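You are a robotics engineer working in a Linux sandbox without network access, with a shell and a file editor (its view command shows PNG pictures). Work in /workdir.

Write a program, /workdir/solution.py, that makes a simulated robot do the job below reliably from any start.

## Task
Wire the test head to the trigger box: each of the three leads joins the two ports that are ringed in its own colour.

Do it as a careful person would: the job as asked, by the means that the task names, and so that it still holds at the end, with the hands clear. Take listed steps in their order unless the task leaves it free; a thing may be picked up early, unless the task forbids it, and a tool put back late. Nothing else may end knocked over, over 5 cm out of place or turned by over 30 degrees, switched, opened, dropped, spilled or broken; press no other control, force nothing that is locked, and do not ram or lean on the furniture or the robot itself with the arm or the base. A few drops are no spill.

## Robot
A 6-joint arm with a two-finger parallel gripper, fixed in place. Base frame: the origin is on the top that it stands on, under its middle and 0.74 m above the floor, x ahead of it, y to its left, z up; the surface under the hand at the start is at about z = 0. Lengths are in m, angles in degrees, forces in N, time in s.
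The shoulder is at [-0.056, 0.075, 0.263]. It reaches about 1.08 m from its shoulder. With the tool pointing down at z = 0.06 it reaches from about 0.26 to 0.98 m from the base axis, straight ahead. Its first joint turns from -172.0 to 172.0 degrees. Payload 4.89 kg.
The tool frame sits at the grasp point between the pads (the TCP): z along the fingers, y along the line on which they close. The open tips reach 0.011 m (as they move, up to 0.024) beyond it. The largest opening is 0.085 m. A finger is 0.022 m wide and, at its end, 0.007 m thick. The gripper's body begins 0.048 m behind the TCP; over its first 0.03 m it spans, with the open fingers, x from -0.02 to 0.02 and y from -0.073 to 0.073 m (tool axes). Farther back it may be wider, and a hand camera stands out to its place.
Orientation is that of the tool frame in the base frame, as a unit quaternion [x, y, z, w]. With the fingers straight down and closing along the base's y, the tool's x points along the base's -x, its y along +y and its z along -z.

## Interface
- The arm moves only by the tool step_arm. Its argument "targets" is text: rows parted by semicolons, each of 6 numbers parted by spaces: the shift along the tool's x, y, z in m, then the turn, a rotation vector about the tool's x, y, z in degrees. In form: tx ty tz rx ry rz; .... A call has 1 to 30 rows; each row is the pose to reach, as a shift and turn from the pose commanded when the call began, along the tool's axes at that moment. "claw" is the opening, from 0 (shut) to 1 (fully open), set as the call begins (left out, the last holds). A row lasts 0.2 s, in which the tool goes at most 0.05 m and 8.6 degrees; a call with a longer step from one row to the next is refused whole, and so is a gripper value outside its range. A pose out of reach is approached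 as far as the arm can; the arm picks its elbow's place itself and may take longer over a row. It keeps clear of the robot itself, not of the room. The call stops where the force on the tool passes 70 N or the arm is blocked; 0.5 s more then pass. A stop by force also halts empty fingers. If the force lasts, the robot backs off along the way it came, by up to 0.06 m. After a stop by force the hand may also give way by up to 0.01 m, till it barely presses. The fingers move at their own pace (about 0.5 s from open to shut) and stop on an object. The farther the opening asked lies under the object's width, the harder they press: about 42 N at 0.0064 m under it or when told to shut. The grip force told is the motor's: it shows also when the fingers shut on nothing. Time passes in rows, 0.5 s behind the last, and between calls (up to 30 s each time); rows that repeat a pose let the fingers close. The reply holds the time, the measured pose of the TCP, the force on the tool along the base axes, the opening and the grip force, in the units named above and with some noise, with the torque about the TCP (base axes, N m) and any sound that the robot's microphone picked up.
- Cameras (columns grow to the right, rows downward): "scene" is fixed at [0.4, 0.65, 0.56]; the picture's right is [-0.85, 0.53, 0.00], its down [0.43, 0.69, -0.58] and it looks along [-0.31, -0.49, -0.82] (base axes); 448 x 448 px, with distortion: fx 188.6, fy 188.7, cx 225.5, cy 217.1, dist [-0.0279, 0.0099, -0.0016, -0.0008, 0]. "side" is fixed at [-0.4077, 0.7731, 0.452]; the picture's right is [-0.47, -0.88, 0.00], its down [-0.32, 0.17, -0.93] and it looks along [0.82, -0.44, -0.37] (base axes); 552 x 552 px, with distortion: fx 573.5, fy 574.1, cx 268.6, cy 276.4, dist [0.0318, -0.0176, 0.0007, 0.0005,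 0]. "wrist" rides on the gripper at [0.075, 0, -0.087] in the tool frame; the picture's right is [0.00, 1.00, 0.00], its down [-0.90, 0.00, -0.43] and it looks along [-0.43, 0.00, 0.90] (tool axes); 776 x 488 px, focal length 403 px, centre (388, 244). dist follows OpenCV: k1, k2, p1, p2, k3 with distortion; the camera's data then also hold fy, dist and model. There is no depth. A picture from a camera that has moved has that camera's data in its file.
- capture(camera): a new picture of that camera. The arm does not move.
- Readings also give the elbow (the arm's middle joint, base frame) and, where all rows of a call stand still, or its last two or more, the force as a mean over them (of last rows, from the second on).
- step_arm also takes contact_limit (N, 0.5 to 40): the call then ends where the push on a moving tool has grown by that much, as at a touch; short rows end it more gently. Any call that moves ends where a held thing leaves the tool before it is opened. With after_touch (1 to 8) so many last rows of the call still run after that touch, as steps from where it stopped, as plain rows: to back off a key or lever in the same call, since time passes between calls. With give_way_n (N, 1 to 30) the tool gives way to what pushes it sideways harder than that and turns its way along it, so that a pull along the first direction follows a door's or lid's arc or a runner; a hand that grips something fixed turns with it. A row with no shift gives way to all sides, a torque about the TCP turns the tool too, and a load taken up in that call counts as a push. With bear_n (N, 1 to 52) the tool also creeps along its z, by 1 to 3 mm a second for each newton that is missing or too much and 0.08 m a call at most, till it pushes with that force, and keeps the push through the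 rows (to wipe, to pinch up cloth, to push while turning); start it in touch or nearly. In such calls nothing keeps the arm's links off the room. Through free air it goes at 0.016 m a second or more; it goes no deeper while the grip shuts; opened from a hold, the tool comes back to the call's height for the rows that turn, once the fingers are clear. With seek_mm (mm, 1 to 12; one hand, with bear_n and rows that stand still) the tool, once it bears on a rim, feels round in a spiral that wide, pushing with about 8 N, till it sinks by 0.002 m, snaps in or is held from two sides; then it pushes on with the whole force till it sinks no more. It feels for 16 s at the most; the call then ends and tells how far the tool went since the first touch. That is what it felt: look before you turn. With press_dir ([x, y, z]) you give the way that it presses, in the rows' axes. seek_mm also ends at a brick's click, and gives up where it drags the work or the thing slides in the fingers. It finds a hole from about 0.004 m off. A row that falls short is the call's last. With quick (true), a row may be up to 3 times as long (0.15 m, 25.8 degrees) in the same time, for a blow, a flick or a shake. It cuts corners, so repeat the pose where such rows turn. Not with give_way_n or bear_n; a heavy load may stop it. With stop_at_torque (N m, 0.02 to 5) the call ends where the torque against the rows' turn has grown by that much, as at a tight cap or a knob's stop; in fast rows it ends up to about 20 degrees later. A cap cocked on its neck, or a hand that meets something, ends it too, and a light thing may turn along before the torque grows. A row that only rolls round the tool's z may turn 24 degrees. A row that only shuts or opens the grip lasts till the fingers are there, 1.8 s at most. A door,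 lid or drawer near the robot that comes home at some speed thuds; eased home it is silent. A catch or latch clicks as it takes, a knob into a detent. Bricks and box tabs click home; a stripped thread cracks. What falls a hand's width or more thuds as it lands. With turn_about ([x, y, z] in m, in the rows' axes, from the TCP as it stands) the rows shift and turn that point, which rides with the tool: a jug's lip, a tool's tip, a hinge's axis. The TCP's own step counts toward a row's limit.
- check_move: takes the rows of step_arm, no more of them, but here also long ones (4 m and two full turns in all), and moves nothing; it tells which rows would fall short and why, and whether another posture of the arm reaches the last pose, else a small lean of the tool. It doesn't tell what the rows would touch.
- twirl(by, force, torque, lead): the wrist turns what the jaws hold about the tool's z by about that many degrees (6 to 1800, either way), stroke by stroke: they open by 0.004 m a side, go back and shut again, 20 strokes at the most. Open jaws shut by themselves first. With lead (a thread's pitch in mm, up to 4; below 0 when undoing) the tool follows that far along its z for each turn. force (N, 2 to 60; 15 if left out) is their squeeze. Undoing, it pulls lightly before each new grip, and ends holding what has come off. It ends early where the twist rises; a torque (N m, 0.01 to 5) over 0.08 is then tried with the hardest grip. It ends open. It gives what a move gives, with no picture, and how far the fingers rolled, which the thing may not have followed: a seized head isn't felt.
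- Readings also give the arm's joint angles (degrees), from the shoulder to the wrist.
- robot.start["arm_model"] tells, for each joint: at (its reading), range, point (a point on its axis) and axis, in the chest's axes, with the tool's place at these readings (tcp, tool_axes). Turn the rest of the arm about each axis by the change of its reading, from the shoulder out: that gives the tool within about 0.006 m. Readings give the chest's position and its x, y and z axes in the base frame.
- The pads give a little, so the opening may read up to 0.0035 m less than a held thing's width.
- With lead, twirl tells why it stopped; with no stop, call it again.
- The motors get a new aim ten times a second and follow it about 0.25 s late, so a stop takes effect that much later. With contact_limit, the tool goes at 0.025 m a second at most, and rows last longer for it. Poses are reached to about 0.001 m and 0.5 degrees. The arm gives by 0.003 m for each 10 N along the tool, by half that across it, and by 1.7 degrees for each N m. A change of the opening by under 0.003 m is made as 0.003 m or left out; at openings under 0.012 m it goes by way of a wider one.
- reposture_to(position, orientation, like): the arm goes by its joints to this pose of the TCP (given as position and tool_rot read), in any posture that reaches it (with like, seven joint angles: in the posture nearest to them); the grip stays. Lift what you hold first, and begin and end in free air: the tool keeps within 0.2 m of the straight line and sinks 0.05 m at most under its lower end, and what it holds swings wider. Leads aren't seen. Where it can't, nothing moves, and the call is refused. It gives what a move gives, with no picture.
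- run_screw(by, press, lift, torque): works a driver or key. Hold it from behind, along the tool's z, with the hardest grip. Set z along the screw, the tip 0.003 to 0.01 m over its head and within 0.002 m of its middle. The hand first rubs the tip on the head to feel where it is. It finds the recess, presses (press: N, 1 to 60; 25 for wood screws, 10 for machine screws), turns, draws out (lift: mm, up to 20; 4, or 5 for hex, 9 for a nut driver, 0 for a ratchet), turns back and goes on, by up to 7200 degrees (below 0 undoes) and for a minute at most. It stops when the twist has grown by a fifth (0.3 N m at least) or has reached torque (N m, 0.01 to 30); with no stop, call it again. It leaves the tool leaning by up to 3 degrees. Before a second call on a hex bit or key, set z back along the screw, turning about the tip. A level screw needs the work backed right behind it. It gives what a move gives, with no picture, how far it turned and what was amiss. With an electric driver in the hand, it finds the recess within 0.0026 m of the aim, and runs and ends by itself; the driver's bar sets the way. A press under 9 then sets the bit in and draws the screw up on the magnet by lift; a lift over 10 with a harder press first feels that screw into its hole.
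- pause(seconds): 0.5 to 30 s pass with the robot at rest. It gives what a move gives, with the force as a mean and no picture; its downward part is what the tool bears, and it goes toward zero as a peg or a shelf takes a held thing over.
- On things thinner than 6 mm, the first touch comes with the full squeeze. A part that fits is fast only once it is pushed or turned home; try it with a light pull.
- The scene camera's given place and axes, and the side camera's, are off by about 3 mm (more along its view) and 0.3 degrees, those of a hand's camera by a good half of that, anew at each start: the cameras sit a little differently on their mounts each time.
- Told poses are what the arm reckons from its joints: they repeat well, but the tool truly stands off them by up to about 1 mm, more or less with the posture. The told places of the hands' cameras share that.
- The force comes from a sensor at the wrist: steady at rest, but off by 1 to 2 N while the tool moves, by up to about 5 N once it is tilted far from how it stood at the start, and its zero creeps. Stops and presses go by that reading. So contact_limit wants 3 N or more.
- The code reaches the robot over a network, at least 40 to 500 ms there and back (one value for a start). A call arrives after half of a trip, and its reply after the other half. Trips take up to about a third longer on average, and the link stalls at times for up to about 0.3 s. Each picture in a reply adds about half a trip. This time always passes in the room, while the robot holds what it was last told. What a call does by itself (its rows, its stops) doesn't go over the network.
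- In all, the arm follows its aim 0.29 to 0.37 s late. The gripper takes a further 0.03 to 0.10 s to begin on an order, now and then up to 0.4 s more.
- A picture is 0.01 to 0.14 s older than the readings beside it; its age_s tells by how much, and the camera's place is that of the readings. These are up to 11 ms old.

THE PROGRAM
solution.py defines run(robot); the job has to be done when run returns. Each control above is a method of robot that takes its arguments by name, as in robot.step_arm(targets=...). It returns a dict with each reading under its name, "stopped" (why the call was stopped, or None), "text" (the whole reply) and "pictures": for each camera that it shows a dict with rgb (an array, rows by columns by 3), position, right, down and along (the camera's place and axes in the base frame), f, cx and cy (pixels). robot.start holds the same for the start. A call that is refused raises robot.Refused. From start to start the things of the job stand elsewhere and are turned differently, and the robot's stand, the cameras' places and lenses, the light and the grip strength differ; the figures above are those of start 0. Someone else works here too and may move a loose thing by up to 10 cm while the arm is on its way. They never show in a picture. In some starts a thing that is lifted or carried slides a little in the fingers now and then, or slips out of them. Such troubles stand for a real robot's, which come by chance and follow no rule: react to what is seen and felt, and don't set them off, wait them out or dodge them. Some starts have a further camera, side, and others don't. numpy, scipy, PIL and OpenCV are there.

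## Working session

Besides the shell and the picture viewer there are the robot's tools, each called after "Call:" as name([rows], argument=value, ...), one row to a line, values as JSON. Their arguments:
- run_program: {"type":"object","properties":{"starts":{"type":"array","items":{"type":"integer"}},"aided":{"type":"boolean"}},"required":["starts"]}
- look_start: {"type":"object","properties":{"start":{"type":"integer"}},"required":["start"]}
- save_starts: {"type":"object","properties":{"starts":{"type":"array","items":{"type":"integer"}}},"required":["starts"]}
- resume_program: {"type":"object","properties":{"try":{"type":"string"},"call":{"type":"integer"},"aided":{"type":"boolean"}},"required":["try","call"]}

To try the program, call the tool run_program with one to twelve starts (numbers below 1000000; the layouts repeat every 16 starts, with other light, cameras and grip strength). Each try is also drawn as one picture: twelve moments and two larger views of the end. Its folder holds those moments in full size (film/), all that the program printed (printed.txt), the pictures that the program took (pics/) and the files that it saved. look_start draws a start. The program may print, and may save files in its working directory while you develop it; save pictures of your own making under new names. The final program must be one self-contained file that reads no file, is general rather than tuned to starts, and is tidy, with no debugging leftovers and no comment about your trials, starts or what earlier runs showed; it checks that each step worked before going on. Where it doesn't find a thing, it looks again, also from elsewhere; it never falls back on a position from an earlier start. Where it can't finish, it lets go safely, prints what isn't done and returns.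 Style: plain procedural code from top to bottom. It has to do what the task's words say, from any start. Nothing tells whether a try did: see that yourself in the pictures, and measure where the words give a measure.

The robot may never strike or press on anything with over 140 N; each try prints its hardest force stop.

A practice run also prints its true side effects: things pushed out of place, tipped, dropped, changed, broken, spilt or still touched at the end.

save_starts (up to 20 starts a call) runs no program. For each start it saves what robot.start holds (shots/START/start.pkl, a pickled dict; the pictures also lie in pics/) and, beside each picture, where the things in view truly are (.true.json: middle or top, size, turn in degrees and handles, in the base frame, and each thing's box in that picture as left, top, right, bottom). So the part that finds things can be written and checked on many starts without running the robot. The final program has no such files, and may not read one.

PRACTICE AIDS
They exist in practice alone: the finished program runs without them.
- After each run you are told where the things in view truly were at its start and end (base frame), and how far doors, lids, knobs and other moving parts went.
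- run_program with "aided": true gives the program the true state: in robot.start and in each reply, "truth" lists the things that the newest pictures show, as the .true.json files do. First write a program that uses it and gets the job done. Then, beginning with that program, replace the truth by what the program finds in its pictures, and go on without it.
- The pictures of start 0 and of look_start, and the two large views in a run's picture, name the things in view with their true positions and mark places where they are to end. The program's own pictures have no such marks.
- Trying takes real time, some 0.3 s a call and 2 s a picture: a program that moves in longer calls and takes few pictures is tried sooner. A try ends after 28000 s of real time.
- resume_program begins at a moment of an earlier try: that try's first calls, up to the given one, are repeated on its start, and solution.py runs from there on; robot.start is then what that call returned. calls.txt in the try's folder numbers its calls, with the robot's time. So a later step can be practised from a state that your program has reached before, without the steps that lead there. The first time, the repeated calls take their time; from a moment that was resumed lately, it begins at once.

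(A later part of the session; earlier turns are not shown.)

```bash
cd /workdir && cat src/b_see.py src/d_ports.py
```

```text
# ---------------------------------------------------------------- pictures

def make_view(picture):
    """A hand-camera picture with its camera, and for each colour four images.

    maps: the colour's strength, about 0 on the bench and 1 on a lead; cover: how far a pixel
    is covered by that colour; others: how far it is covered by one of the other two;
    hidden: where a plug of that colour may be hidden.
    """
    rgb = cv2.GaussianBlur(picture['rgb'].astype(np.float32), (0, 0), 0.7)
    warm = np.log((rgb[..., 0] + 6) / (rgb[..., 1] + 6)) - 0.1
    unblue = np.log((rgb[..., 1] + 6) / (rgb[..., 2] + 6)) - 0.18
    maps = {'red': warm / 0.95, 'green': -warm / 0.9,
            'yellow': (unblue + 0.5 * np.minimum(warm, 0)) / 1.05}
    cover = {colour: np.clip((maps[colour] - 0.3) / 0.5, 0, 1) for colour in COLOURS}
    others = {colour: np.maximum(*[cover[c] for c in COLOURS if c != colour]) for colour in COLOURS}
    hidden = {colour: cv2.dilate(others[colour], np.ones((3, 3))) > 0.3 for colour in COLOURS}
    axes = np.array([picture['right'], picture['down'], picture['along']], float).T
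    return SimpleNamespace(
        rgb=rgb, maps=maps, cover=cover, others=others, hidden=hidden,
        eye=np.array(picture['position'], float), axes=Rotation.from_matrix(axes).as_matrix(),
        f=picture['f'], centre=np.array([picture['cx'], picture['cy']]) - 0.5)


def project(view, points):
    local = (points - view.eye) @ view.axes
    return view.f * local[..., :2] / np.maximum(local[..., 2:], 1e-3) + view.centre


def rays(view, pixels):
    flat = (np.asarray(pixels, float) - view.centre) / view.f
    return np.concatenate([flat, np.ones_like(flat[..., :1])], -1) @ view.axes.T


def on_plane(view, pixels, point, normal):
    ray = rays(view, pixels)
    return view.eye + ray * ((point - view.eye) @ normal / (ray @ normal))[..., None]


def pixels_per_metre(view, point):
    return view.f / ((point - view.eye) @ view.axes[:, 2])


def sample(view, image, points):
    """The image's values at a two-dimensional array of points in the room."""
    pixels = project(view, points).astype(np.float32)
    return cv2.remap(image, pixels[..., 0], pixels[..., 1], cv2.INTER_LINEAR)


def patch_of(middle, yaw, lengthwise, crosswise, cell):
    """A grid of points on a level rectangle, whose sides are ranges along and across the yaw."""
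    along, across = np.meshgrid(np.arange(*lengthwise, cell), np.arange(*crosswise, cell))
    return middle + along[..., None] * direction(yaw) + across[..., None] * direction(yaw + 90)


# ---------------------------------------------------------------- seeing ports

def spot_rings(view):
    """Coloured rings on a dark ground, as (colour, middle). Their size gives their distance."""
    grey = view.rgb.mean(axis=2)
    rings = []
    for colour in COLOURS:
        strength = cv2.GaussianBlur(view.maps[colour], (0, 0), 0.6)
        for level in (0.2, 0.35, 0.5):
            contours, links = cv2.findContours((strength > level).astype(np.uint8),
                                               cv2.RETR_CCOMP, cv2.CHAIN_APPROX_NONE)
            for hole, link in zip(contours, links[0] if contours else []):
                if link[3] < 0 or len(hole) < 20:
                    continue
                rim = contours[link[3]]
                middle, size, _ = cv2.fitEllipse(rim)
                hole_middle, hole_size, _ = cv2.fitEllipse(hole)
                roundness = cv2.contourArea(rim) / (np.pi / 4 * size[0] * size[1] + 1e-6)
                if not (0.55 < max(hole_size) / max(size) < 0.9 and abs(roundness - 1) < 0.06
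                        and np.linalg.norm(np.subtract(middle, hole_middle)) < 0.08 * max(size)):
                    continue
                inside = cv2.drawContours(np.zeros(grey.shape, np.uint8), [hole], 0, 1, -1)
                if np.median(grey[inside > 0]) > 0.75 * np.percentile(grey, 75):
                    continue
                ray = unit(rays(view, middle))
                edges = [unit(rays(view, outline[:, 0])) for outline in (rim, hole)]
                spread = np.mean([np.percentile(np.arccos(edge @ ray), 97) for edge in edges])
                point = view.eye + ray * RING_RADIUS / np.tan(spread)
                known = any(c == colour and unit(p - view.eye) @ ray > np.cos(spread)
                            for c, p in rings)
                if 0.0 < point[2] < 0.13 and not known:
                    rings.append((colour, point))
    return rings


def measure_ring(view, colour, middle, facing):
    """The exact middle of a ring on an upright face, or None if too little of it shows."""
    red, green, blue = np.moveaxis(view.rgb, 2, 0)
    tint = {'red': red - green, 'green': green - red, 'yellow': green - blue}[colour]
    normal = direction(facing)
    turns = np.linspace(0, 2 * np.pi, 60, endpoint=False)[:, None]
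    spokes = np.cos(turns) * direction(facing + 90) + np.sin(turns) * UP
    radii = RING_RADIUS + np.linspace(-1.4, 1.4, 57) * RING_WIDTH
    for _ in range(4):
        profiles = sample(view, tint, middle + spokes[:, None] * radii[:, None])
        profiles = profiles - np.percentile(profiles, 20, axis=1, keepdims=True)
        peaks = np.percentile(profiles, 85, axis=1, keepdims=True)
        band = np.clip((profiles / np.maximum(peaks, 1) - 0.3) / 0.4, 0, 1)
        widths = band.sum(axis=1) * (radii[1] - radii[0])
        good = (peaks[:, 0] > 0.4 * np.median(peaks)) & (abs(widths / RING_WIDTH - 1) < 0.3)
        if good.sum() < 30:
            return None
        band_radii = band[good] @ radii / band[good].sum(axis=1)
        pixels = project(view, middle + spokes[good] * band_radii[:, None])

        def misfit(point):
            offsets = on_plane(view, pixels, point, normal) - point
            return (np.linalg.norm(offsets, axis=1) - RING_RADIUS) * 1000

        fit = least_squares(misfit, middle, loss='soft_l1', f_scale=0.1, x_scale=0.001)
        middle = fit.x
    return middle if np.median(abs(fit.fun)) < 0.3 else None


def hide_ring(view, port):
    """Keep a port's ring from being taken for a part of the plug that stands in it."""
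    turns = np.linspace(0, 2 * np.pi, 40)[:, None]
    spokes = np.cos(turns) * direction(port.facing + 90) + np.sin(turns) * UP
    rim = project(view, port.middle + (RING_RADIUS + RING_WIDTH) * spokes)
    mask = cv2.fillConvexPoly(np.zeros(view.rgb.shape[:2], np.uint8), np.round(rim).astype(np.int32), 1)
    view.hidden[port.colour] |= cv2.dilate(mask, np.ones((7, 7))) > 0


# ---------------------------------------------------------------- seeing plugs

def plug_parts(colour):
    """Corner points of body, cone and a piece of cord, in the plug's axes (x toward the nose)."""
    rounding = BODY_ROUNDING[colour]
    outward = unit(np.array(list(itertools.product((-1, -0.4, -0.01, 0.01, 0.4, 1), repeat=3))))
    half = np.array([BODY_LENGTH, BODY_WIDTH, BODY_HEIGHT]) / 2
    body = np.sign(outward) * (half - rounding) + rounding * outward
    turns = np.linspace(0, 2 * np.pi, 16, endpoint=False)

    def circle(x, radius):
        return np.c_[np.full(len(turns), x), radius * np.cos(turns), radius * np.sin(turns)]

    back, end = -half[0], -half[0] - CONE_LENGTH
    return (body, np.r_[circle(back, CONE_RADII[0]), circle(end, CONE_RADII[1])],
            np.r_[circle(end, CORD_RADIUS), circle(end - 0.012, CORD_RADIUS)])


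PLUG_PARTS = {colour: plug_parts(colour) for colour in COLOURS}


def make_plug(colour, middle, yaw, pitch=0.0):
    return SimpleNamespace(colour=colour, middle=np.array(middle, float), yaw=yaw, pitch=pitch)


def plug_outlines(view, plug):
    axes = level_axes(plug.yaw, plug.pitch)
    outlines = []
    for part in PLUG_PARTS[plug.colour]:
        pixels = project(view, plug.middle + part @ axes.T)
        outlines.append(pixels[cv2.convexHull(pixels.astype(np.float32), returnPoints=False)[:, 0]])
    return outlines


def distance_outside(outlines, pixels):
    """How far each pixel lies outside the union of convex outlines (negative inside)."""
    distances = []
    for outline in outlines:
        sides = np.roll(outline, -1, axis=0) - outline
        normals = unit(np.c_[sides[:, 1], -sides[:, 0]])
        distances.append((pixels @ normals.T - (normals * outline).sum(axis=1)).max(axis=1))
    return np.min(distances, axis=0)


def pixels_around(view, plug, margin):
    """Pixels near the plug that nothing hides: their places, cover and distance outside it."""
    outlines = plug_outlines(view, plug)
    corners = np.vstack(outlines[:2])
    size = view.rgb.shape[1::-1]
    low = np.clip(corners.min(axis=0) - margin, 0, size).astype(int)
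    high = np.clip(corners.max(axis=0) + margin + 1, 0, size).astype(int)
    rows, columns = np.mgrid[low[1]:high[1], low[0]:high[0]].reshape(2, -1)
    pixels = np.c_[columns, rows][~view.hidden[plug.colour][rows, columns]]
    outside = distance_outside(outlines[:2], pixels)
    pixels, outside = pixels[outside < margin], outside[outside < margin]
    outside = np.minimum(outside, distance_outside(outlines[2:], pixels))
    return pixels, view.cover[plug.colour][pixels[:, 1], pixels[:, 0]], outside


def fit_plug(view, plug, doubts):
    """Fit the plug's outline, which may be swollen by a fraction of a pixel, to the view.

    doubts: how far off it may be along itself, sideways, in height, in yaw and in pitch.
    """
    axes = level_axes(plug.yaw)

    def moved(steps):
        change = steps[:5] * doubts
        return make_plug(plug.colour, plug.middle + axes @ change[:3],
                         plug.yaw + change[3], plug.pitch + change[4])

    steps = np.zeros(6)
    for softness in (2.5, 2.5, 1.5, 1.0, 0.7):
        pixels, seen, outside = pixels_around(view, moved(steps), 4 * softness + 1)
        near = abs(outside) < 4 * softness + 1
        pixels, seen, outside = pixels[near], seen[near], outside[near] - 0.4 * steps[5]
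        shifted = [distance_outside(plug_outlines(view, moved(steps + nudge)), pixels) - 0.4 * steps[5]
                   for nudge in 0.02 * np.eye(5, 6)]
        slopes = np.c_[(np.array(shifted) - outside).T / 0.02, np.full(len(pixels), -0.4)]
        change = np.zeros(6)
        for _ in range(5):
            edge = np.tanh(-(outside + slopes @ change) / (2 * softness))
            gradient = slopes * ((edge ** 2 - 1) / (4 * softness))[:, None]
            change -= np.linalg.solve(gradient.T @ gradient + np.eye(6),
                                      gradient.T @ (0.5 + 0.5 * edge - seen) + steps + change)
        steps = steps + change
    return moved(steps)


def plug_match(view, plug):
    """How well the view shows a plug there: near 1 if it does, under 0.6 if not."""
    scale = pixels_per_metre(view, plug.middle)
    if scale <= 0:
        return 0.0
    _, seen, outside = pixels_around(view, plug, 0.005 * scale + 1)
    inner, outer = outside < -0.5, outside > 0.001 * scale + 0.5
    if inner.sum() < 0.35 * BODY_LENGTH * BODY_WIDTH * scale ** 2 or not outer.any():
        return 0.0
    return seen[inner].mean() - 2 * seen[outer].mean()


def turn_plug_to_fit(view, colour, middle):
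    """The best of all yaws, and of all shifts by up to 15 mm, for a plug near that place."""
    cell = 0.0016 * pixels_per_metre(view, middle)
    reach, slack = 27, 9
    centre = project(view, middle)
    line = cell * np.arange(-reach - slack, reach + slack + 1)
    columns, rows = np.float32(np.meshgrid(centre[0] + line, centre[1] + line))
    own, others = (cv2.remap(image[colour], columns, rows, cv2.INTER_LINEAR)
                   for image in (view.cover, view.others))
    yaws = range(0, 360, 15)
    shapes = np.zeros((len(yaws), 2 * reach + 1, 2 * reach + 1), np.float32)
    for shape, yaw in zip(shapes, yaws):
        for outline in plug_outlines(view, make_plug(colour, middle, yaw)):
            cv2.fillConvexPoly(shape, np.round((outline - centre) / cell + reach).astype(np.int32), 1)
    windows = sliding_window_view(2 * own - 1 + 0.9 * others, shapes.shape[1:])
    scores = np.tensordot(shapes, windows, ((1, 2), (2, 3)))
    best, row, column = np.unravel_index(np.argmax(scores), scores.shape)
    pixel = centre + cell * np.array([column - slack, row - slack])
    return make_plug(colour, on_plane(view, pixel, middle, UP), yaws[best])


def has_cord(view, plug):
    """Whether a thin cord of its colour leads away from the plug."""
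    fan = np.array([direction(plug.yaw + 180 + turn) for turn in np.arange(-45, 45.1, 0.5)])
    radii = np.arange(0.032, 0.064, 0.003)
    arcs = plug.middle + radii[:, None, None] * fan
    shown = sample(view, np.ones_like(view.maps[plug.colour]), arcs).min(axis=1) > 0.5
    widths = (sample(view, view.maps[plug.colour], arcs) > 0.35).sum(axis=1) * radii * np.radians(0.5)
    crossed = sample(view, view.others[plug.colour], arcs).max(axis=1) > 0.3
    thin = (widths > 0) & (widths < 6 * CORD_RADIUS)
    return ((widths > 0) | crossed | ~shown).all() and thin.sum() >= 4


def spot_plugs(view, place, yaw, lengthwise, crosswise, colours=COLOURS):
    """The plugs that lie on a rectangle of the bench, the clearest first."""
    grid = patch_of(on_bench(place), yaw, lengthwise, crosswise, 0.002)
    disc = cv2.getStructuringElement(cv2.MORPH_ELLIPSE, (9, 9)).astype(np.float32)
    plugs = []
    for colour in colours:
        ground = sample(view, view.cover[colour], grid)
        density = cv2.filter2D(ground, -1, disc / disc.sum())
        slabs = cv2.dilate(cv2.blur(ground, (21, 21)), np.ones((15, 15))) > 0.8
        density[slabs] = 0
        for _ in range(16):
            _, peak, _, (column, row) = cv2.minMaxLoc(density)
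            if peak < 0.5:
                break
            cv2.circle(density, (column, row), 12, 0, -1)
            plug = turn_plug_to_fit(view, colour, grid[row, column])
            if plug_match(view, plug) < 0.3 or not has_cord(view, plug):
                continue
            plug = fit_plug(view, plug, (0.005, 0.005, 0.0001, 10, 0.2))
            plug.match = plug_match(view, plug)
            if plug.match > 0.7 and has_cord(view, plug):
                plugs.append(plug)
    return distinct(plugs)


def distinct(plugs):
    """The plugs, clearest first, without second sightings of the same one."""
    kept = []
    for plug in sorted(plugs, key=lambda p: -p.match):
        if not any(p.colour == plug.colour and np.linalg.norm(p.middle - plug.middle) < 0.025
                   for p in kept):
            kept.append(plug)
    return kept


# ---------------------------------------------------------------- finding the ports

def find_leads(arm):
    """Some plugs, to tell roughly where the work lies and which way it faces."""
    around = (-0.6, 0.6)
    view = make_view(arm.robot.start['pictures']['wrist'])
    plugs = spot_plugs(view, arm.position, 0, around, around)
    first = yaw_of(arm.position)
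    for turn in (0, 35, -35, 70, -70, 105, -105, 140, -140):
        if len(plugs) < 3 and abs(first + turn) < 100:
            rise(arm, SEARCH_HEIGHT)
            place = ROOMY_RADIUS * direction(first + turn) + SEARCH_HEIGHT * UP
            travel(arm, place, hand_axes(first + turn), claw=1.0)
            plugs = distinct(plugs + spot_plugs(look(arm), place, 0, around, around))
    return plugs


def row_facing(points, rough):
    """The yaw that looks square at a row of points, on the side of the rough yaw."""
    flat = np.array(points)[:, :2]
    across = np.linalg.svd(flat - flat.mean(axis=0))[2][1]
    return yaw_of(across * np.sign(across @ direction(rough)[:2]))


def pair_rings(rings, facing):
    """Ports from two rings of each colour: the left one is on one unit, the right on the other."""
    left = direction(facing + 90)
    ports = []
    for colour in COLOURS:
        pair = sorted((p for c, p in rings if c == colour), key=lambda p: -p @ left)
        if len(pair) != 2:
            return None
        ports += [SimpleNamespace(colour=colour, middle=middle, facing=facing, side=side,
                                  filled=False, tries=0, misses=0)
                  for side, middle in enumerate(pair)]
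    return sorted(ports, key=lambda port: -port.middle @ left)


def sight_ports(arm, plugs):
    """The six ports to within about a centimetre, seen from over the leads; or None."""
    rings = []
    for shift, turn in ((0, 0), (0, 0), (0.12, 0), (-0.12, 0), (0, 35), (0, -35), (0.22, 0), (-0.22, 0)):
        facing = yaw_of(sum(direction(plug.yaw) for plug in plugs))
        place = np.mean([plug.middle for plug in plugs], axis=0) + 0.1 * direction(facing) + 0.04 * UP
        if len(rings) >= 3:
            points = [point for _, point in rings]
            facing = row_facing(points, facing)
            place += direction(facing) * np.median((points - place) @ direction(facing))
        place += shift * direction(facing + 90)
        rise(arm, SEARCH_HEIGHT)
        view = overview(arm, place, facing + turn)
        seen = spot_rings(view)
        rings = seen + [(colour, point) for colour, point in rings if not any(
            c == colour and np.linalg.norm(p - point) < 0.07 for c, p in seen)]
        for candidates in (seen, rings):
            if len(candidates) == 6:
                ports = pair_rings(candidates, row_facing([p for _, p in candidates], facing))
                if ports:
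                    return ports
        plugs = distinct(plugs + spot_plugs(view, place, facing, (-0.35, 0), (-0.5, 0.5)))
    return None


def view_ring(arm, port, turn=0.0, lean=0.0):
    """Look at a port from close by, with its ring always at the same place before the hand."""
    axes = hand_axes(port.facing + turn, lean)
    move(arm, port.middle - axes @ [-0.06, 0.0, 0.085], axes)
    view = look(arm)
    guesses = [point for colour, point in spot_rings(view)
               if colour == port.colour and np.linalg.norm(point - port.middle) < 0.05]
    return view, measure_ring(view, port.colour, (guesses + [port.middle])[0], port.facing)


def measure_ports(arm, ports):
    """Make the ports' places and facings exact. False if one of them can't be measured."""
    views = {}
    for port in ports:
        for turn, lean in ((0, 0), (0, 10), (15, 10), (-15, 10)):
            view, middle = view_ring(arm, port, turn, lean)
            if middle is not None:
                port.middle, views[port.colour, port.side] = middle, view
                break
        else:
            return False
    for side in (0, 1, 0, 1):
        row = [port for port in ports if port.side == side]
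        facing = row_facing([port.middle for port in row], row[0].facing)
        for port in row:
            middle = measure_ring(views[port.colour, side], port.colour, port.middle, facing)
            port.middle, port.facing = port.middle if middle is None else middle, facing
    return True


def calibrate_camera(arm, ports):
    """Find how far the camera sits off its told place, by swinging the hand round one ring."""
    port = ports[2]
    equations, sightings = [0.1 * np.eye(3, 6, 3)], [np.zeros(3)]
    for turn, lean in ((0, 0), (-35, 15), (0, 42), (35, 15)):
        _, middle = view_ring(arm, port, turn, lean)
        if middle is not None:
            equations.append(np.c_[np.eye(3), -arm.axes])
            sightings.append(middle)
    error = np.linalg.lstsq(np.vstack(equations), np.concatenate(sightings), rcond=None)[0][3:]
    arm.camera_error = arm.camera_error + error
    for port in ports:
        port.middle = port.middle + hand_axes(port.facing) @ error


def find_ports(arm):
    plugs = find_leads(arm)
    for _ in range(2 if plugs else 0):
        ports = sight_ports(arm, plugs)
        if ports and measure_ports(arm, ports):
            calibrate_camera(arm, ports)
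            return ports
    return None
```

```bash
cd /workdir && grep -v "in hand\|check_grip\|carry\|gap_at" runs/021_start42/printed.txt | cut -c1-260 | sed -n 1,140p; ls runs/021_start42 runs/021_start42/pics | head -100; cat t_z2.py mont.py
```

```text
#23 t=28 r=87 find_ports [ 0.3  0.1 -1.9] [446.9 744.8  50.7] [447.4 664.4  50.2] [447.3 584.6  50.4] [447.7 474.5  50.2] [447.2 419.7  50.2] [447.6 364.7  50.1]
#27 t=31 r=98 survey g[370.4 713.3]3,0.97 g[391.6 397.1]2,0.96 r[367.8 775.8]352,0.99 r[306.8 369.8]351,0.97 y[336.2 663.3]-4,0.96 y[310.  441.9]-6,0.95
#27 t=31 r=98 choose <green [391.6 397.1   7.5] 2 | err [-1.9 -0.8 -0.5] yaw -1.1 tilt 90> [green1]
#30 t=35 r=107 find_again <green [392.3 397.6   7.5] 3 | err [-1.2 -0.3 -0.5] yaw -0.0 tilt 90>
#31 t=35 r=108 way_in None
#36 t=41 r=121 find_again <green [393.1 397.3   7.5] 3 | err [-0.4 -0.7 -0.5] yaw 0.2 tilt 90>
#38 t=45 r=128 take grip(lean 0 offset [-4.6  0.  18.7] depth 0.0015)
#43 t=54 r=172     step_arm position: [0.4209, 0.4749, 0.0686] | wrist_force: [2.7, 1.7, -1.9] | opening: 0.016 | stopped in row 16: touch
#43 t=54 r=172 enter_port True off [-7.3  0.4 -0.3] rot [-0.1 -0.3 -0.2] F [2.7, 1.7, -1.9]
#48 t=61 r=201 press_home True off [-0.1  0.3 -0.5] rot [ 0.3 -0.9  0.1] F [4.5, 2.6, -3.1] -7.8/-2 -4.7/9 -3.7/13 0.1/10s 0.0/-4
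#53 t=67 r=221 survey g[370.8 713.4]2,0.97 r[368.  775.9]352,0.99 r[306.8 369.8]351,0.97 y[335.3 464.5]-3,0.96 y[335.1 665.1]348,0.96
#53 t=67 r=221 choose <red [306.8 369.8   7.5] 351 | err [-2.2 -0.4 -0.5] yaw -0.2 tilt 90> [red1]
#56 t=71 r=229 find_again <red [307.8 369.9   7.5] 351 | err [-1.2 -0.1 -0.5] yaw 0.4 tilt 90>
#57 t=71 r=230 way_in None
#62 t=77 r=243 find_again <red [308.4 369.6   7.5] 351 | err [-0.6 -0.4 -0.5] yaw 0.5 tilt 90>
#64 t=80 r=251 take grip(lean 0 offset [-6.7  0.  19.2] depth 0.0015)
#69 t=90 r=293     step_arm position: [0.4195, 0.3648, 0.0691] | wrist_force: [-1.8, 1.6, -0.1] | opening: 0.016 | stopped in row 17: touch
#69 t=90 r=293 enter_port True off [-6.7  0.2 -0.2] rot [0.1 0.3 0.2] F [-1.8, 1.6, -0.1]
#73 t=95 r=310 press_home True off [-0.4  0.1 -0.6] rot [ 0.1 -1.  -0.1] F [0.9, 4.1, -0.6] -6.7/1 -3.2/14 0.1/9s 0.0/-1
#78 t=102 r=326 survey g[370.7 713.2]2,0.97 r[367.8 776. ]-5,0.99 y[334.8 665. ]348,0.96 y[335.3 464.4]-3,0.96
#78 t=102 r=326 choose <yellow [334.8 665.    7.5] 348 | err [-2.6 -0.6 -0.5] yaw -0.2 tilt 90> [yellow0]
#81 t=105 r=338 find_again <yellow [335.7 664.9   7.5] 348 | err [-1.7 -0.6 -0.5] yaw 0.2 tilt 90>
#82 t=105 r=338 way_in None
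#87 t=111 r=353 find_again <yellow [336.3 664.6   7.5] 348 | err [-1.1 -0.7 -0.5] yaw -0.4 tilt 90>
#89 t=114 r=359 take grip(lean 0 offset [-4.5  0.  18.5] depth 0.0015)
#94 t=124 r=402     step_arm position: [0.4195, 0.5849, 0.0687] | wrist_force: [3.1, 1.7, -1.5] | opening: 0.016 | stopped in row 16: touch
#95 t=141 r=462     step_arm position: [0.4256, 0.5861, 0.0685] | wrist_force: [-7.6, -4.2, 4.6] | opening: 0.016 | went: [0.0031, 0.0014, -0.0005]
#95 t=141 r=462 enter_port False off [-3.3  1.2 -0.7] rot [-0.5  2.6 -1.9] F [-7.6, -4.2, 4.6]
#99 t=149 r=485 lay_down None
#104 t=155 r=499 survey g[370.9 713.1]1,0.97 r[367.9 775.9]-5,0.99 y[334.  463.8]32,0.97 y[364.5 586.5]337,0.96
#104 t=155 r=499 choose <red [367.9 775.9   7.5] -5 | err [-2.1 -0.2 -0.5] yaw 0.7 tilt 90> [red0]
#107 t=159 r=511 find_again <red [368.2 775.6   7.5] -6 | err [-1.7 -0.5 -0.5] yaw 0.3 tilt 90>
#108 t=159 r=511 way_in None
#113 t=165 r=523 find_again <red [368.9 775.2   7.5] -6 | err [-1.  -0.8 -0.5] yaw 0.2 tilt 90>
#115 t=168 r=527 take grip(lean 0 offset [-3.3 -0.  17.2] depth 0.0015)
#120 t=177 r=563     step_arm position: [0.4205, 0.6652, 0.0668] | wrist_force: [-0.7, -0.1, -0.2] | opening: 0.016 | stopped in row 14: touch
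#121 t=186 r=588     step_arm position: [0.4257, 0.6648, 0.0675] | wrist_force: [0.0, -0.8, 0.3] | opening: 0.016 | went: [0.003, -0.0002, 0.0009] | stopped in row 2: sank
#121 t=186 r=588 enter_port True off [-4.2  0.2 -0.1] rot [-1.   1.9  1.1] F [0.0, -0.8, 0.3]
#124 t=190 r=599 press_home True off [-0.3  0.8 -0.7] rot [-0.1 -1.   0.2] F [-0.6, 0.4, 0.3] -3.9/1 0.1/9s 0.0/1
#129 t=196 r=610 survey g[370.8 713.2]1,0.97 y[364.3 586.5]337,0.96 y[334.  463.7]32,0.96
#129 t=196 r=610 choose <green [370.8 713.2   7.5] 1 | err [-1.7  0.2 -0.5] yaw 1.0 tilt 90> [green0]
#132 t=199 r=617 find_again <green [371.2 713.2   7.5] 0 | err [-1.3  0.2 -0.5] yaw 0.4 tilt 90>
#133 t=199 r=618 way_in None
#138 t=205 r=630 find_again <green [371.6 712.9   7.5] 1 | err [-0.9 -0.1 -0.5] yaw 0.5 tilt 90>
#140 t=209 r=634 take grip(lean 0 offset [-5.2 -0.  18.7] depth 0.0015)
#145 t=218 r=672     step_arm position: [0.4206, 0.7447, 0.0691] | wrist_force: [3.0, 1.8, -0.5] | opening: 0.016 | stopped in row 17: touch
#145 t=218 r=672 enter_port True off [-6.4  0.1 -0.4] rot [0.1 0.3 0.3] F [3.0, 1.8, -0.5]
#150 t=224 r=691 press_home True off [ 0.4  0.7 -0.9] rot [ 0.1 -1.3 -0.1] F [4.0, 2.7, -2.9] -7.1/-2 -4.9/9 -4.0/13 0.1/10s 0.0/-4
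#155 t=231 r=703 survey y[370.  592.1]310,0.98 y[334.9 470.2]4,0.95
#155 t=231 r=703 choose <yellow [370.  592.1   7.5] 310 | err [-1.6 -0.9 -0.5] yaw 0.4 tilt 90> [yellow0]
#158 t=234 r=713 find_again <yellow [371.2 591.7   7.5] 311 | err [-0.6 -0.2 -0.5] yaw 0.8 tilt 90>
#159 t=234 r=714 way_in None
#164 t=240 r=724 find_again <yellow [371.3 591.    7.5] 310 | err [ 0.  -0.6 -0.5] yaw 0.0 tilt 90>
#166 t=244 r=730 take grip(lean 0 offset [-5.3  0.  17.8] depth 0.0015)
#171 t=254 r=759     step_arm position: [0.4167, 0.5844, 0.0678] | wrist_force: [-0.1, 2.3, 0.0] | opening: 0.016 | stopped in row 15: touch
#172 t=257 r=769     step_arm position: [0.4236, 0.5854, 0.068] | wrist_force: [-1.4, 0.6, 0.2] | opening: 0.016 | went: [0.0056, 0.0008, 0.0004] | stopped in row 2: sank
#172 t=257 r=769 enter_port True off [-4.   0.6 -0.4] rot [-0.6  1.3 -0.7] F [-1.4, 0.6, 0.2]
#175 t=261 r=779 press_home True off [ 0.3  0.5 -1.2] rot [-0.  -1.   0.3] F [-3.0, 0.8, -0.2] -4.4/1 0.1/9s 0.0/3
#180 t=266 r=793 survey y[332.4 482.5]31,0.96
#180 t=266 r=793 choose <yellow [332.4 482.5   7.5] 31 | err [-2.1 -1.4 -1.5] yaw 1.2 tilt 83> [yellow1]
#183 t=269 r=802 find_again <yellow [332.5 483.7   7.5] 30 | err [-1.5 -0.4 -1.5] yaw -0.2 tilt 83>
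#184 t=269 r=803 way_in [0. 0. 0.]
#190 t=276 r=824 find_again <yellow [336.1 479.3   7.5] 28 | err [-0.7 -0.2 -1.5] yaw 0.5 tilt 85>
#192 t=279 r=835     step_arm position: [0.3315, 0.477, 0.0381] | wrist_force: [-1.0, 0.2, 1.7] | opening: 0.0288 | stopped in row 3: touch
#195 t=284 r=851     step_arm position: [0.3535, 0.4889, 0.0385] | wrist_force: [-0.8, 0.0, 1.3] | opening: 0.0288 | stopped in row 3: touch
#198 t=289 r=864     step_arm position: [0.3146, 0.467, 0.038] | wrist_force: [-0.1, 0.0, 1.3] | opening: 0.0291 | stopped in row 3: touch
#202 t=296 r=880 push_neighbour_off True
#203 t=296 r=885 find_again <yellow [357.8 483.3   7.5] 36 | err [-0.1 -0.5 -0.5] yaw -1.3 tilt 86>
#203 t=296 r=885 take None
#208 t=302 r=902 survey y[357.9 479. ]34,0.93
#208 t=302 r=902 choose <yellow [357.9 479.    7.5] 34 | err [-1.5 -1.1 -2.5] yaw 1.6 tilt 82> [yellow1]
#211 t=305 r=909 find_again <yellow [357.3 480.4   7.5] 32 | err [-1.3  0.4 -2.5] yaw 0.4 tilt 82>
#212 t=305 r=910 way_in [-0.  0.  0.]
#218 t=312 r=933 find_again <yellow [363.5 470.6   7.5] 38 | err [-1.   0.5 -1.5] yaw 1.6 tilt 84>
#220 t=316 r=948     step_arm position: [0.3591, 0.468, 0.0386] | wrist_force: [-1.6, 0.8, 1.0] | opening: 0.0288 | stopped in row 3: touch
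#223 t=320 r=961     step_arm position: [0.3443, 0.4555, 0.0382] | wrist_force: [-0.4, 0.9, 1.0] | opening: 0.0288 | stopped in row 3: touch
#227 t=327 r=988 push_neighbour_off True
#228 t=327 r=992 find_again None
#228 t=327 r=992 take None
#233 t=333 r=1011 survey y[401.4 465.4]32,0.94
#233 t=333 r=1011 choose <yellow [401.4 465.4   7.5] 32 | err [-0.8 -1.1 -1.5] yaw 3.0 tilt 82> [yellow1]
#236 t=336 r=1019 find_again <yellow [400.6 466.2   7.5] 28 | err [-1.1 -0.1 -1.5] yaw -0.5 tilt 82>
#237 t=336 r=1020 way_in [-9.4 13.1  0. ]
#244 t=345 r=1044 find_again None
#244 t=345 r=1044 take None
#245 t=347 r=1050 tow None
#249 t=352 r=1063 survey y[410.7 457.9]28,0.94
#249 t=352 r=1063 choose <yellow [410.7 457.9   7.5] 28 | err [-1.6 -1.3 -1.5] yaw 2.3 tilt 84> [yellow1]
#252 t=355 r=1071 find_again <yellow [410.7 458.8   7.5] 26 | err [-1.2 -0.5 -1.5] yaw -0.0 tilt 84>
#253 t=355 r=1071 way_in [0. 0. 0.]
#259 t=363 r=1096 find_again <yellow [390.3 483.    7.5] 43 | err [-7.1  0.1 -0.5] yaw 1.1 tilt 86>
#259 t=363 r=1096 take None
#264 t=369 r=1119 survey y[387.2 478.3]43,0.96
#264 t=369 r=1119 choose <yellow [387.2 478.3   7.5] 43 | err [-1.2 -0.8 -1.5] yaw 3.3 tilt 81> [yellow1]
#267 t=372 r=1128 find_again <yellow [386.6 479.    7.5] 40 | err [-1.2  0.2 -1.5] yaw -0.2 tilt 81>
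#268 t=372 r=1129 way_in [-7.7  9.2  0. ]
#275 t=381 r=1156 find_again None
#275 t=381 r=1156 take None
#280 t=387 r=1171 survey y[409.6 449.7]27,0.94
#280 t=387 r=1171 choose <yellow [409.6 449.7   7.5] 27 | err [-0.4 -1.  -1.5] yaw 3.2 tilt 83> [yellow1]
#283 t=390 r=1177 find_again <yellow [408.6 450.2   7.5] 24 | err [-1.1 -0.2 -1.5] yaw 0.0 tilt 83>
#284 t=390 r=1177 way_in [  8.1 -18.3   0. ]
#291 t=400 r=1203 find_again None
#291 t=400 r=1203 take None
#292 t=401 r=1210 tow None
#296 t=406 r=1223 survey y[391.2 470.6]40,0.97
#296 t=406 r=1223 choose <yellow [391.2 470.6   7.5] 40 | err [-1.  -0.7 -1.5] yaw 3.5 tilt 82> [yellow1]
#299 t=409 r=1232 find_again <yellow [390.8 471.1   7.5] 36 | err [-1.  -0.  -1.5] yaw 0.1 tilt 82>
#300 t=409 r=1232 way_in [-10.6  14.5   0. ]
#307 t=418 r=1255 find_again None
#307 t=418 r=1255 take None
#312 t=424 r=1274 survey y[416.8 436.9]28,0.97
#312 t=424 r=1274 choose <yellow [416.8 436.9   7.5] 28 | err [-0.1 -0.9 -1.5] yaw 3.2 tilt 83> [yellow1]
#315 t=427 r=1283 find_again <yellow [416.  437.4   7.5] 24 | err [-0.6 -0.1 -1.5] yaw -0.7 tilt 83>
#316 t=427 r=1284 way_in [ 0.4 -0.9  0. ]
#322 t=435 r=1309 find_again None
#322 t=435 r=1309 take None
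#327 t=441 r=1327 survey y[402. 457.]37,0.97
#336 t=451 r=1359 survey y[401.9 457.2]38,0.96
Not done: the yellow lead is not home in the right unit.
#336 t=451 r=1359 end
runs/021_start42:
calls.txt
film
film.png
pics
printed.txt
solution.py

runs/021_start42/pics:
000_scene.json
000_scene.png
000_side.json
000_side.png
000_wrist.json
000_wrist.png
003_wrist.json
003_wrist.png
006_wrist.json
006_wrist.png
008_wrist.json
008_wrist.png
010_wrist.json
010_wrist.png
013_wrist.json
013_wrist.png
015_wrist.json
015_wrist.png
017_wrist.json
017_wrist.png
020_wrist.json
020_wrist.png
022_wrist.json
022_wrist.png
025_wrist.json
025_wrist.png
027_wrist.json
027_wrist.png
032_wrist.json
032_wrist.png
035_wrist.json
035_wrist.png
042_wrist.json
042_wrist.png
050_wrist.json
050_wrist.png
064_wrist.json
064_wrist.png
067_wrist.json
067_wrist.png
074_wrist.json
074_wrist.png
082_wrist.json
082_wrist.png
094_wrist.json
094_wrist.png
098_wrist.json
098_wrist.png
105_wrist.json
105_wrist.png
112_wrist.json
112_wrist.png
126_wrist.json
126_wrist.png
130_wrist.json
130_wrist.png
136_wrist.json
136_wrist.png
143_wrist.json
143_wrist.png
155_wrist.json
155_wrist.png
159_wrist.json
159_wrist.png
165_wrist.json
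165_wrist.png
172_wrist.json
172_wrist.png
184_wrist.json
184_wrist.png
188_wrist.json
188_wrist.png
194_wrist.json
194_wrist.png
201_wrist.json
201_wrist.png
212_wrist.json
212_wrist.png
215_wrist.json
215_wrist.png
223_wrist.json
223_wrist.png
237_wrist.json
237_wrist.png
242_wrist.json
242_wrist.png
245_wrist.json
245_wrist.png
253_wrist.json
253_wrist.png
264_wrist.json
import sys, cv2, numpy as np, geo
run = sys.argv[1]; P = np.array(eval(sys.argv[2])); half=float(sys.argv[3])
ims=[]
for n in sys.argv[4:]:
    c = geo.load(f'runs/{run}/pics/{n}_wrist')
    uv = geo.proj(c, P); d = (P - c['position']) @ geo.axes(c)[:,2]
    r = half * c['f'] / d
    M = np.array([[250/r,0,250-uv[0]*250/r],[0,250/r,250-uv[1]*250/r]])
    im = cv2.warpAffine(c['rgb'][:,:,::-1].copy(), M, (500,500), flags=cv2.INTER_CUBIC)
    cv2.putText(im, n, (5,15),0,.5,(255,255,255),1); ims.append(im)
while len(ims)%3: ims.append(ims[0]*0)
cv2.imwrite('v/a.png', np.vstack([np.hstack(ims[i:i+3]) for i in range(0,len(ims),3)]))
import sys, cv2, numpy as np
out, cols, sc = sys.argv[1], int(sys.argv[2]), float(sys.argv[3])
ims = []
for f in sys.argv[4:]:
    im = cv2.imread(f); im = cv2.resize(im, None, fx=sc, fy=sc, interpolation=cv2.INTER_AREA if sc < 1 else cv2.INTER_CUBIC)
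    cv2.putText(im, f.split('/')[-1][:12], (5, 15), 0, 0.5, (255, 255, 255), 1); ims.append(im)
h = max(i.shape[0] for i in ims); w = max(i.shape[1] for i in ims)
ims = [cv2.copyMakeBorder(i, 0, h - i.shape[0], 0, w - i.shape[1], cv2.BORDER_CONSTANT) for i in ims]
while len(ims) % cols: ims.append(np.zeros_like(ims[0]))
cv2.imwrite(out, np.vstack([np.hstack(ims[i:i + cols]) for i in range(0, len(ims), cols)]))
```

```bash
cd /workdir && ls runs/021_start42/pics/*wrist.png | sed 's/.*\///; s/_wrist.png//' | tr '\n' ' '; echo; grep -n capture runs/021_start42/calls.txt | awk '{print $1,$2,$3,$4}' | tail -32 | tr '\n' ';'; sed -n 178,204p runs/021_start42/calls.txt | cut -c1-200
```

```text
000 003 006 008 010 013 015 017 020 022 025 027 032 035 042 050 064 067 074 082 094 098 105 112 126 130 136 143 155 159 165 172 184 188 194 201 212 215 223 237 242 245 253 264 269 272 281 286 289 297 302 305 314 319 322 331 336 339 347 353 356 363 368 372 375 378 
164:164 240.5 s capture;170:170 249.5 s capture;180:180 266.5 s capture;183:183 269.2 s capture;190:190 276.3 s capture;203:203 296.3 s capture;208:208 302.3 s capture;211:211 305.1 s capture;218:218 312.4 s capture;228:228 327.5 s capture;233:233 333.3 s capture;236:236 336.3 s capture;244:244 345.6 s capture;249:249 351.7 s capture;252:252 354.8 s capture;259:259 362.8 s capture;264:264 368.8 s capture;267:267 371.7 s capture;275:275 381.1 s capture;280:280 387.1 s capture;283:283 390.4 s capture;291:291 399.8 s capture;296:296 406.1 s capture;299:299 409.2 s capture;307:307 418.5 s capture;312:312 424.3 s capture;315:315 427.5 s capture;322:322 435.4 s capture;327:327 441.6 s capture;330:330 444.9 s capture;333:333 448.0 s capture;336:336 451.3 s capture;178 263.9 s check_move
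179 266.3 s step_arm
180 266.5 s capture
181 266.9 s check_move
182 269.1 s step_arm
183 269.2 s capture
184 269.6 s check_move
185 269.8 s check_move
186 271.1 s step_arm
187 272.8 s step_arm
188 274.8 s step_arm
189 276.1 s step_arm
190 276.3 s capture
191 277.9 s step_arm
192 279.1 s step_arm
193 280.3 s step_arm
194 282.5 s step_arm
195 283.8 s step_arm
196 285.0 s step_arm
197 287.7 s step_arm
198 289.0 s step_arm
199 290.1 s step_arm
200 292.1 s step_arm
201 293.6 s step_arm
202 296.1 s step_arm
203 296.3 s capture
204 297.7 s step_arm
```

```bash
cd /workdir && P=runs/021_start42/pics; python mont.py v/a.png 2 1.0 $P/212_wrist.png $P/215_wrist.png $P/223_wrist.png $P/237_wrist.png $P/272_wrist.png $P/281_wrist.png
```

```text
(no output)
```

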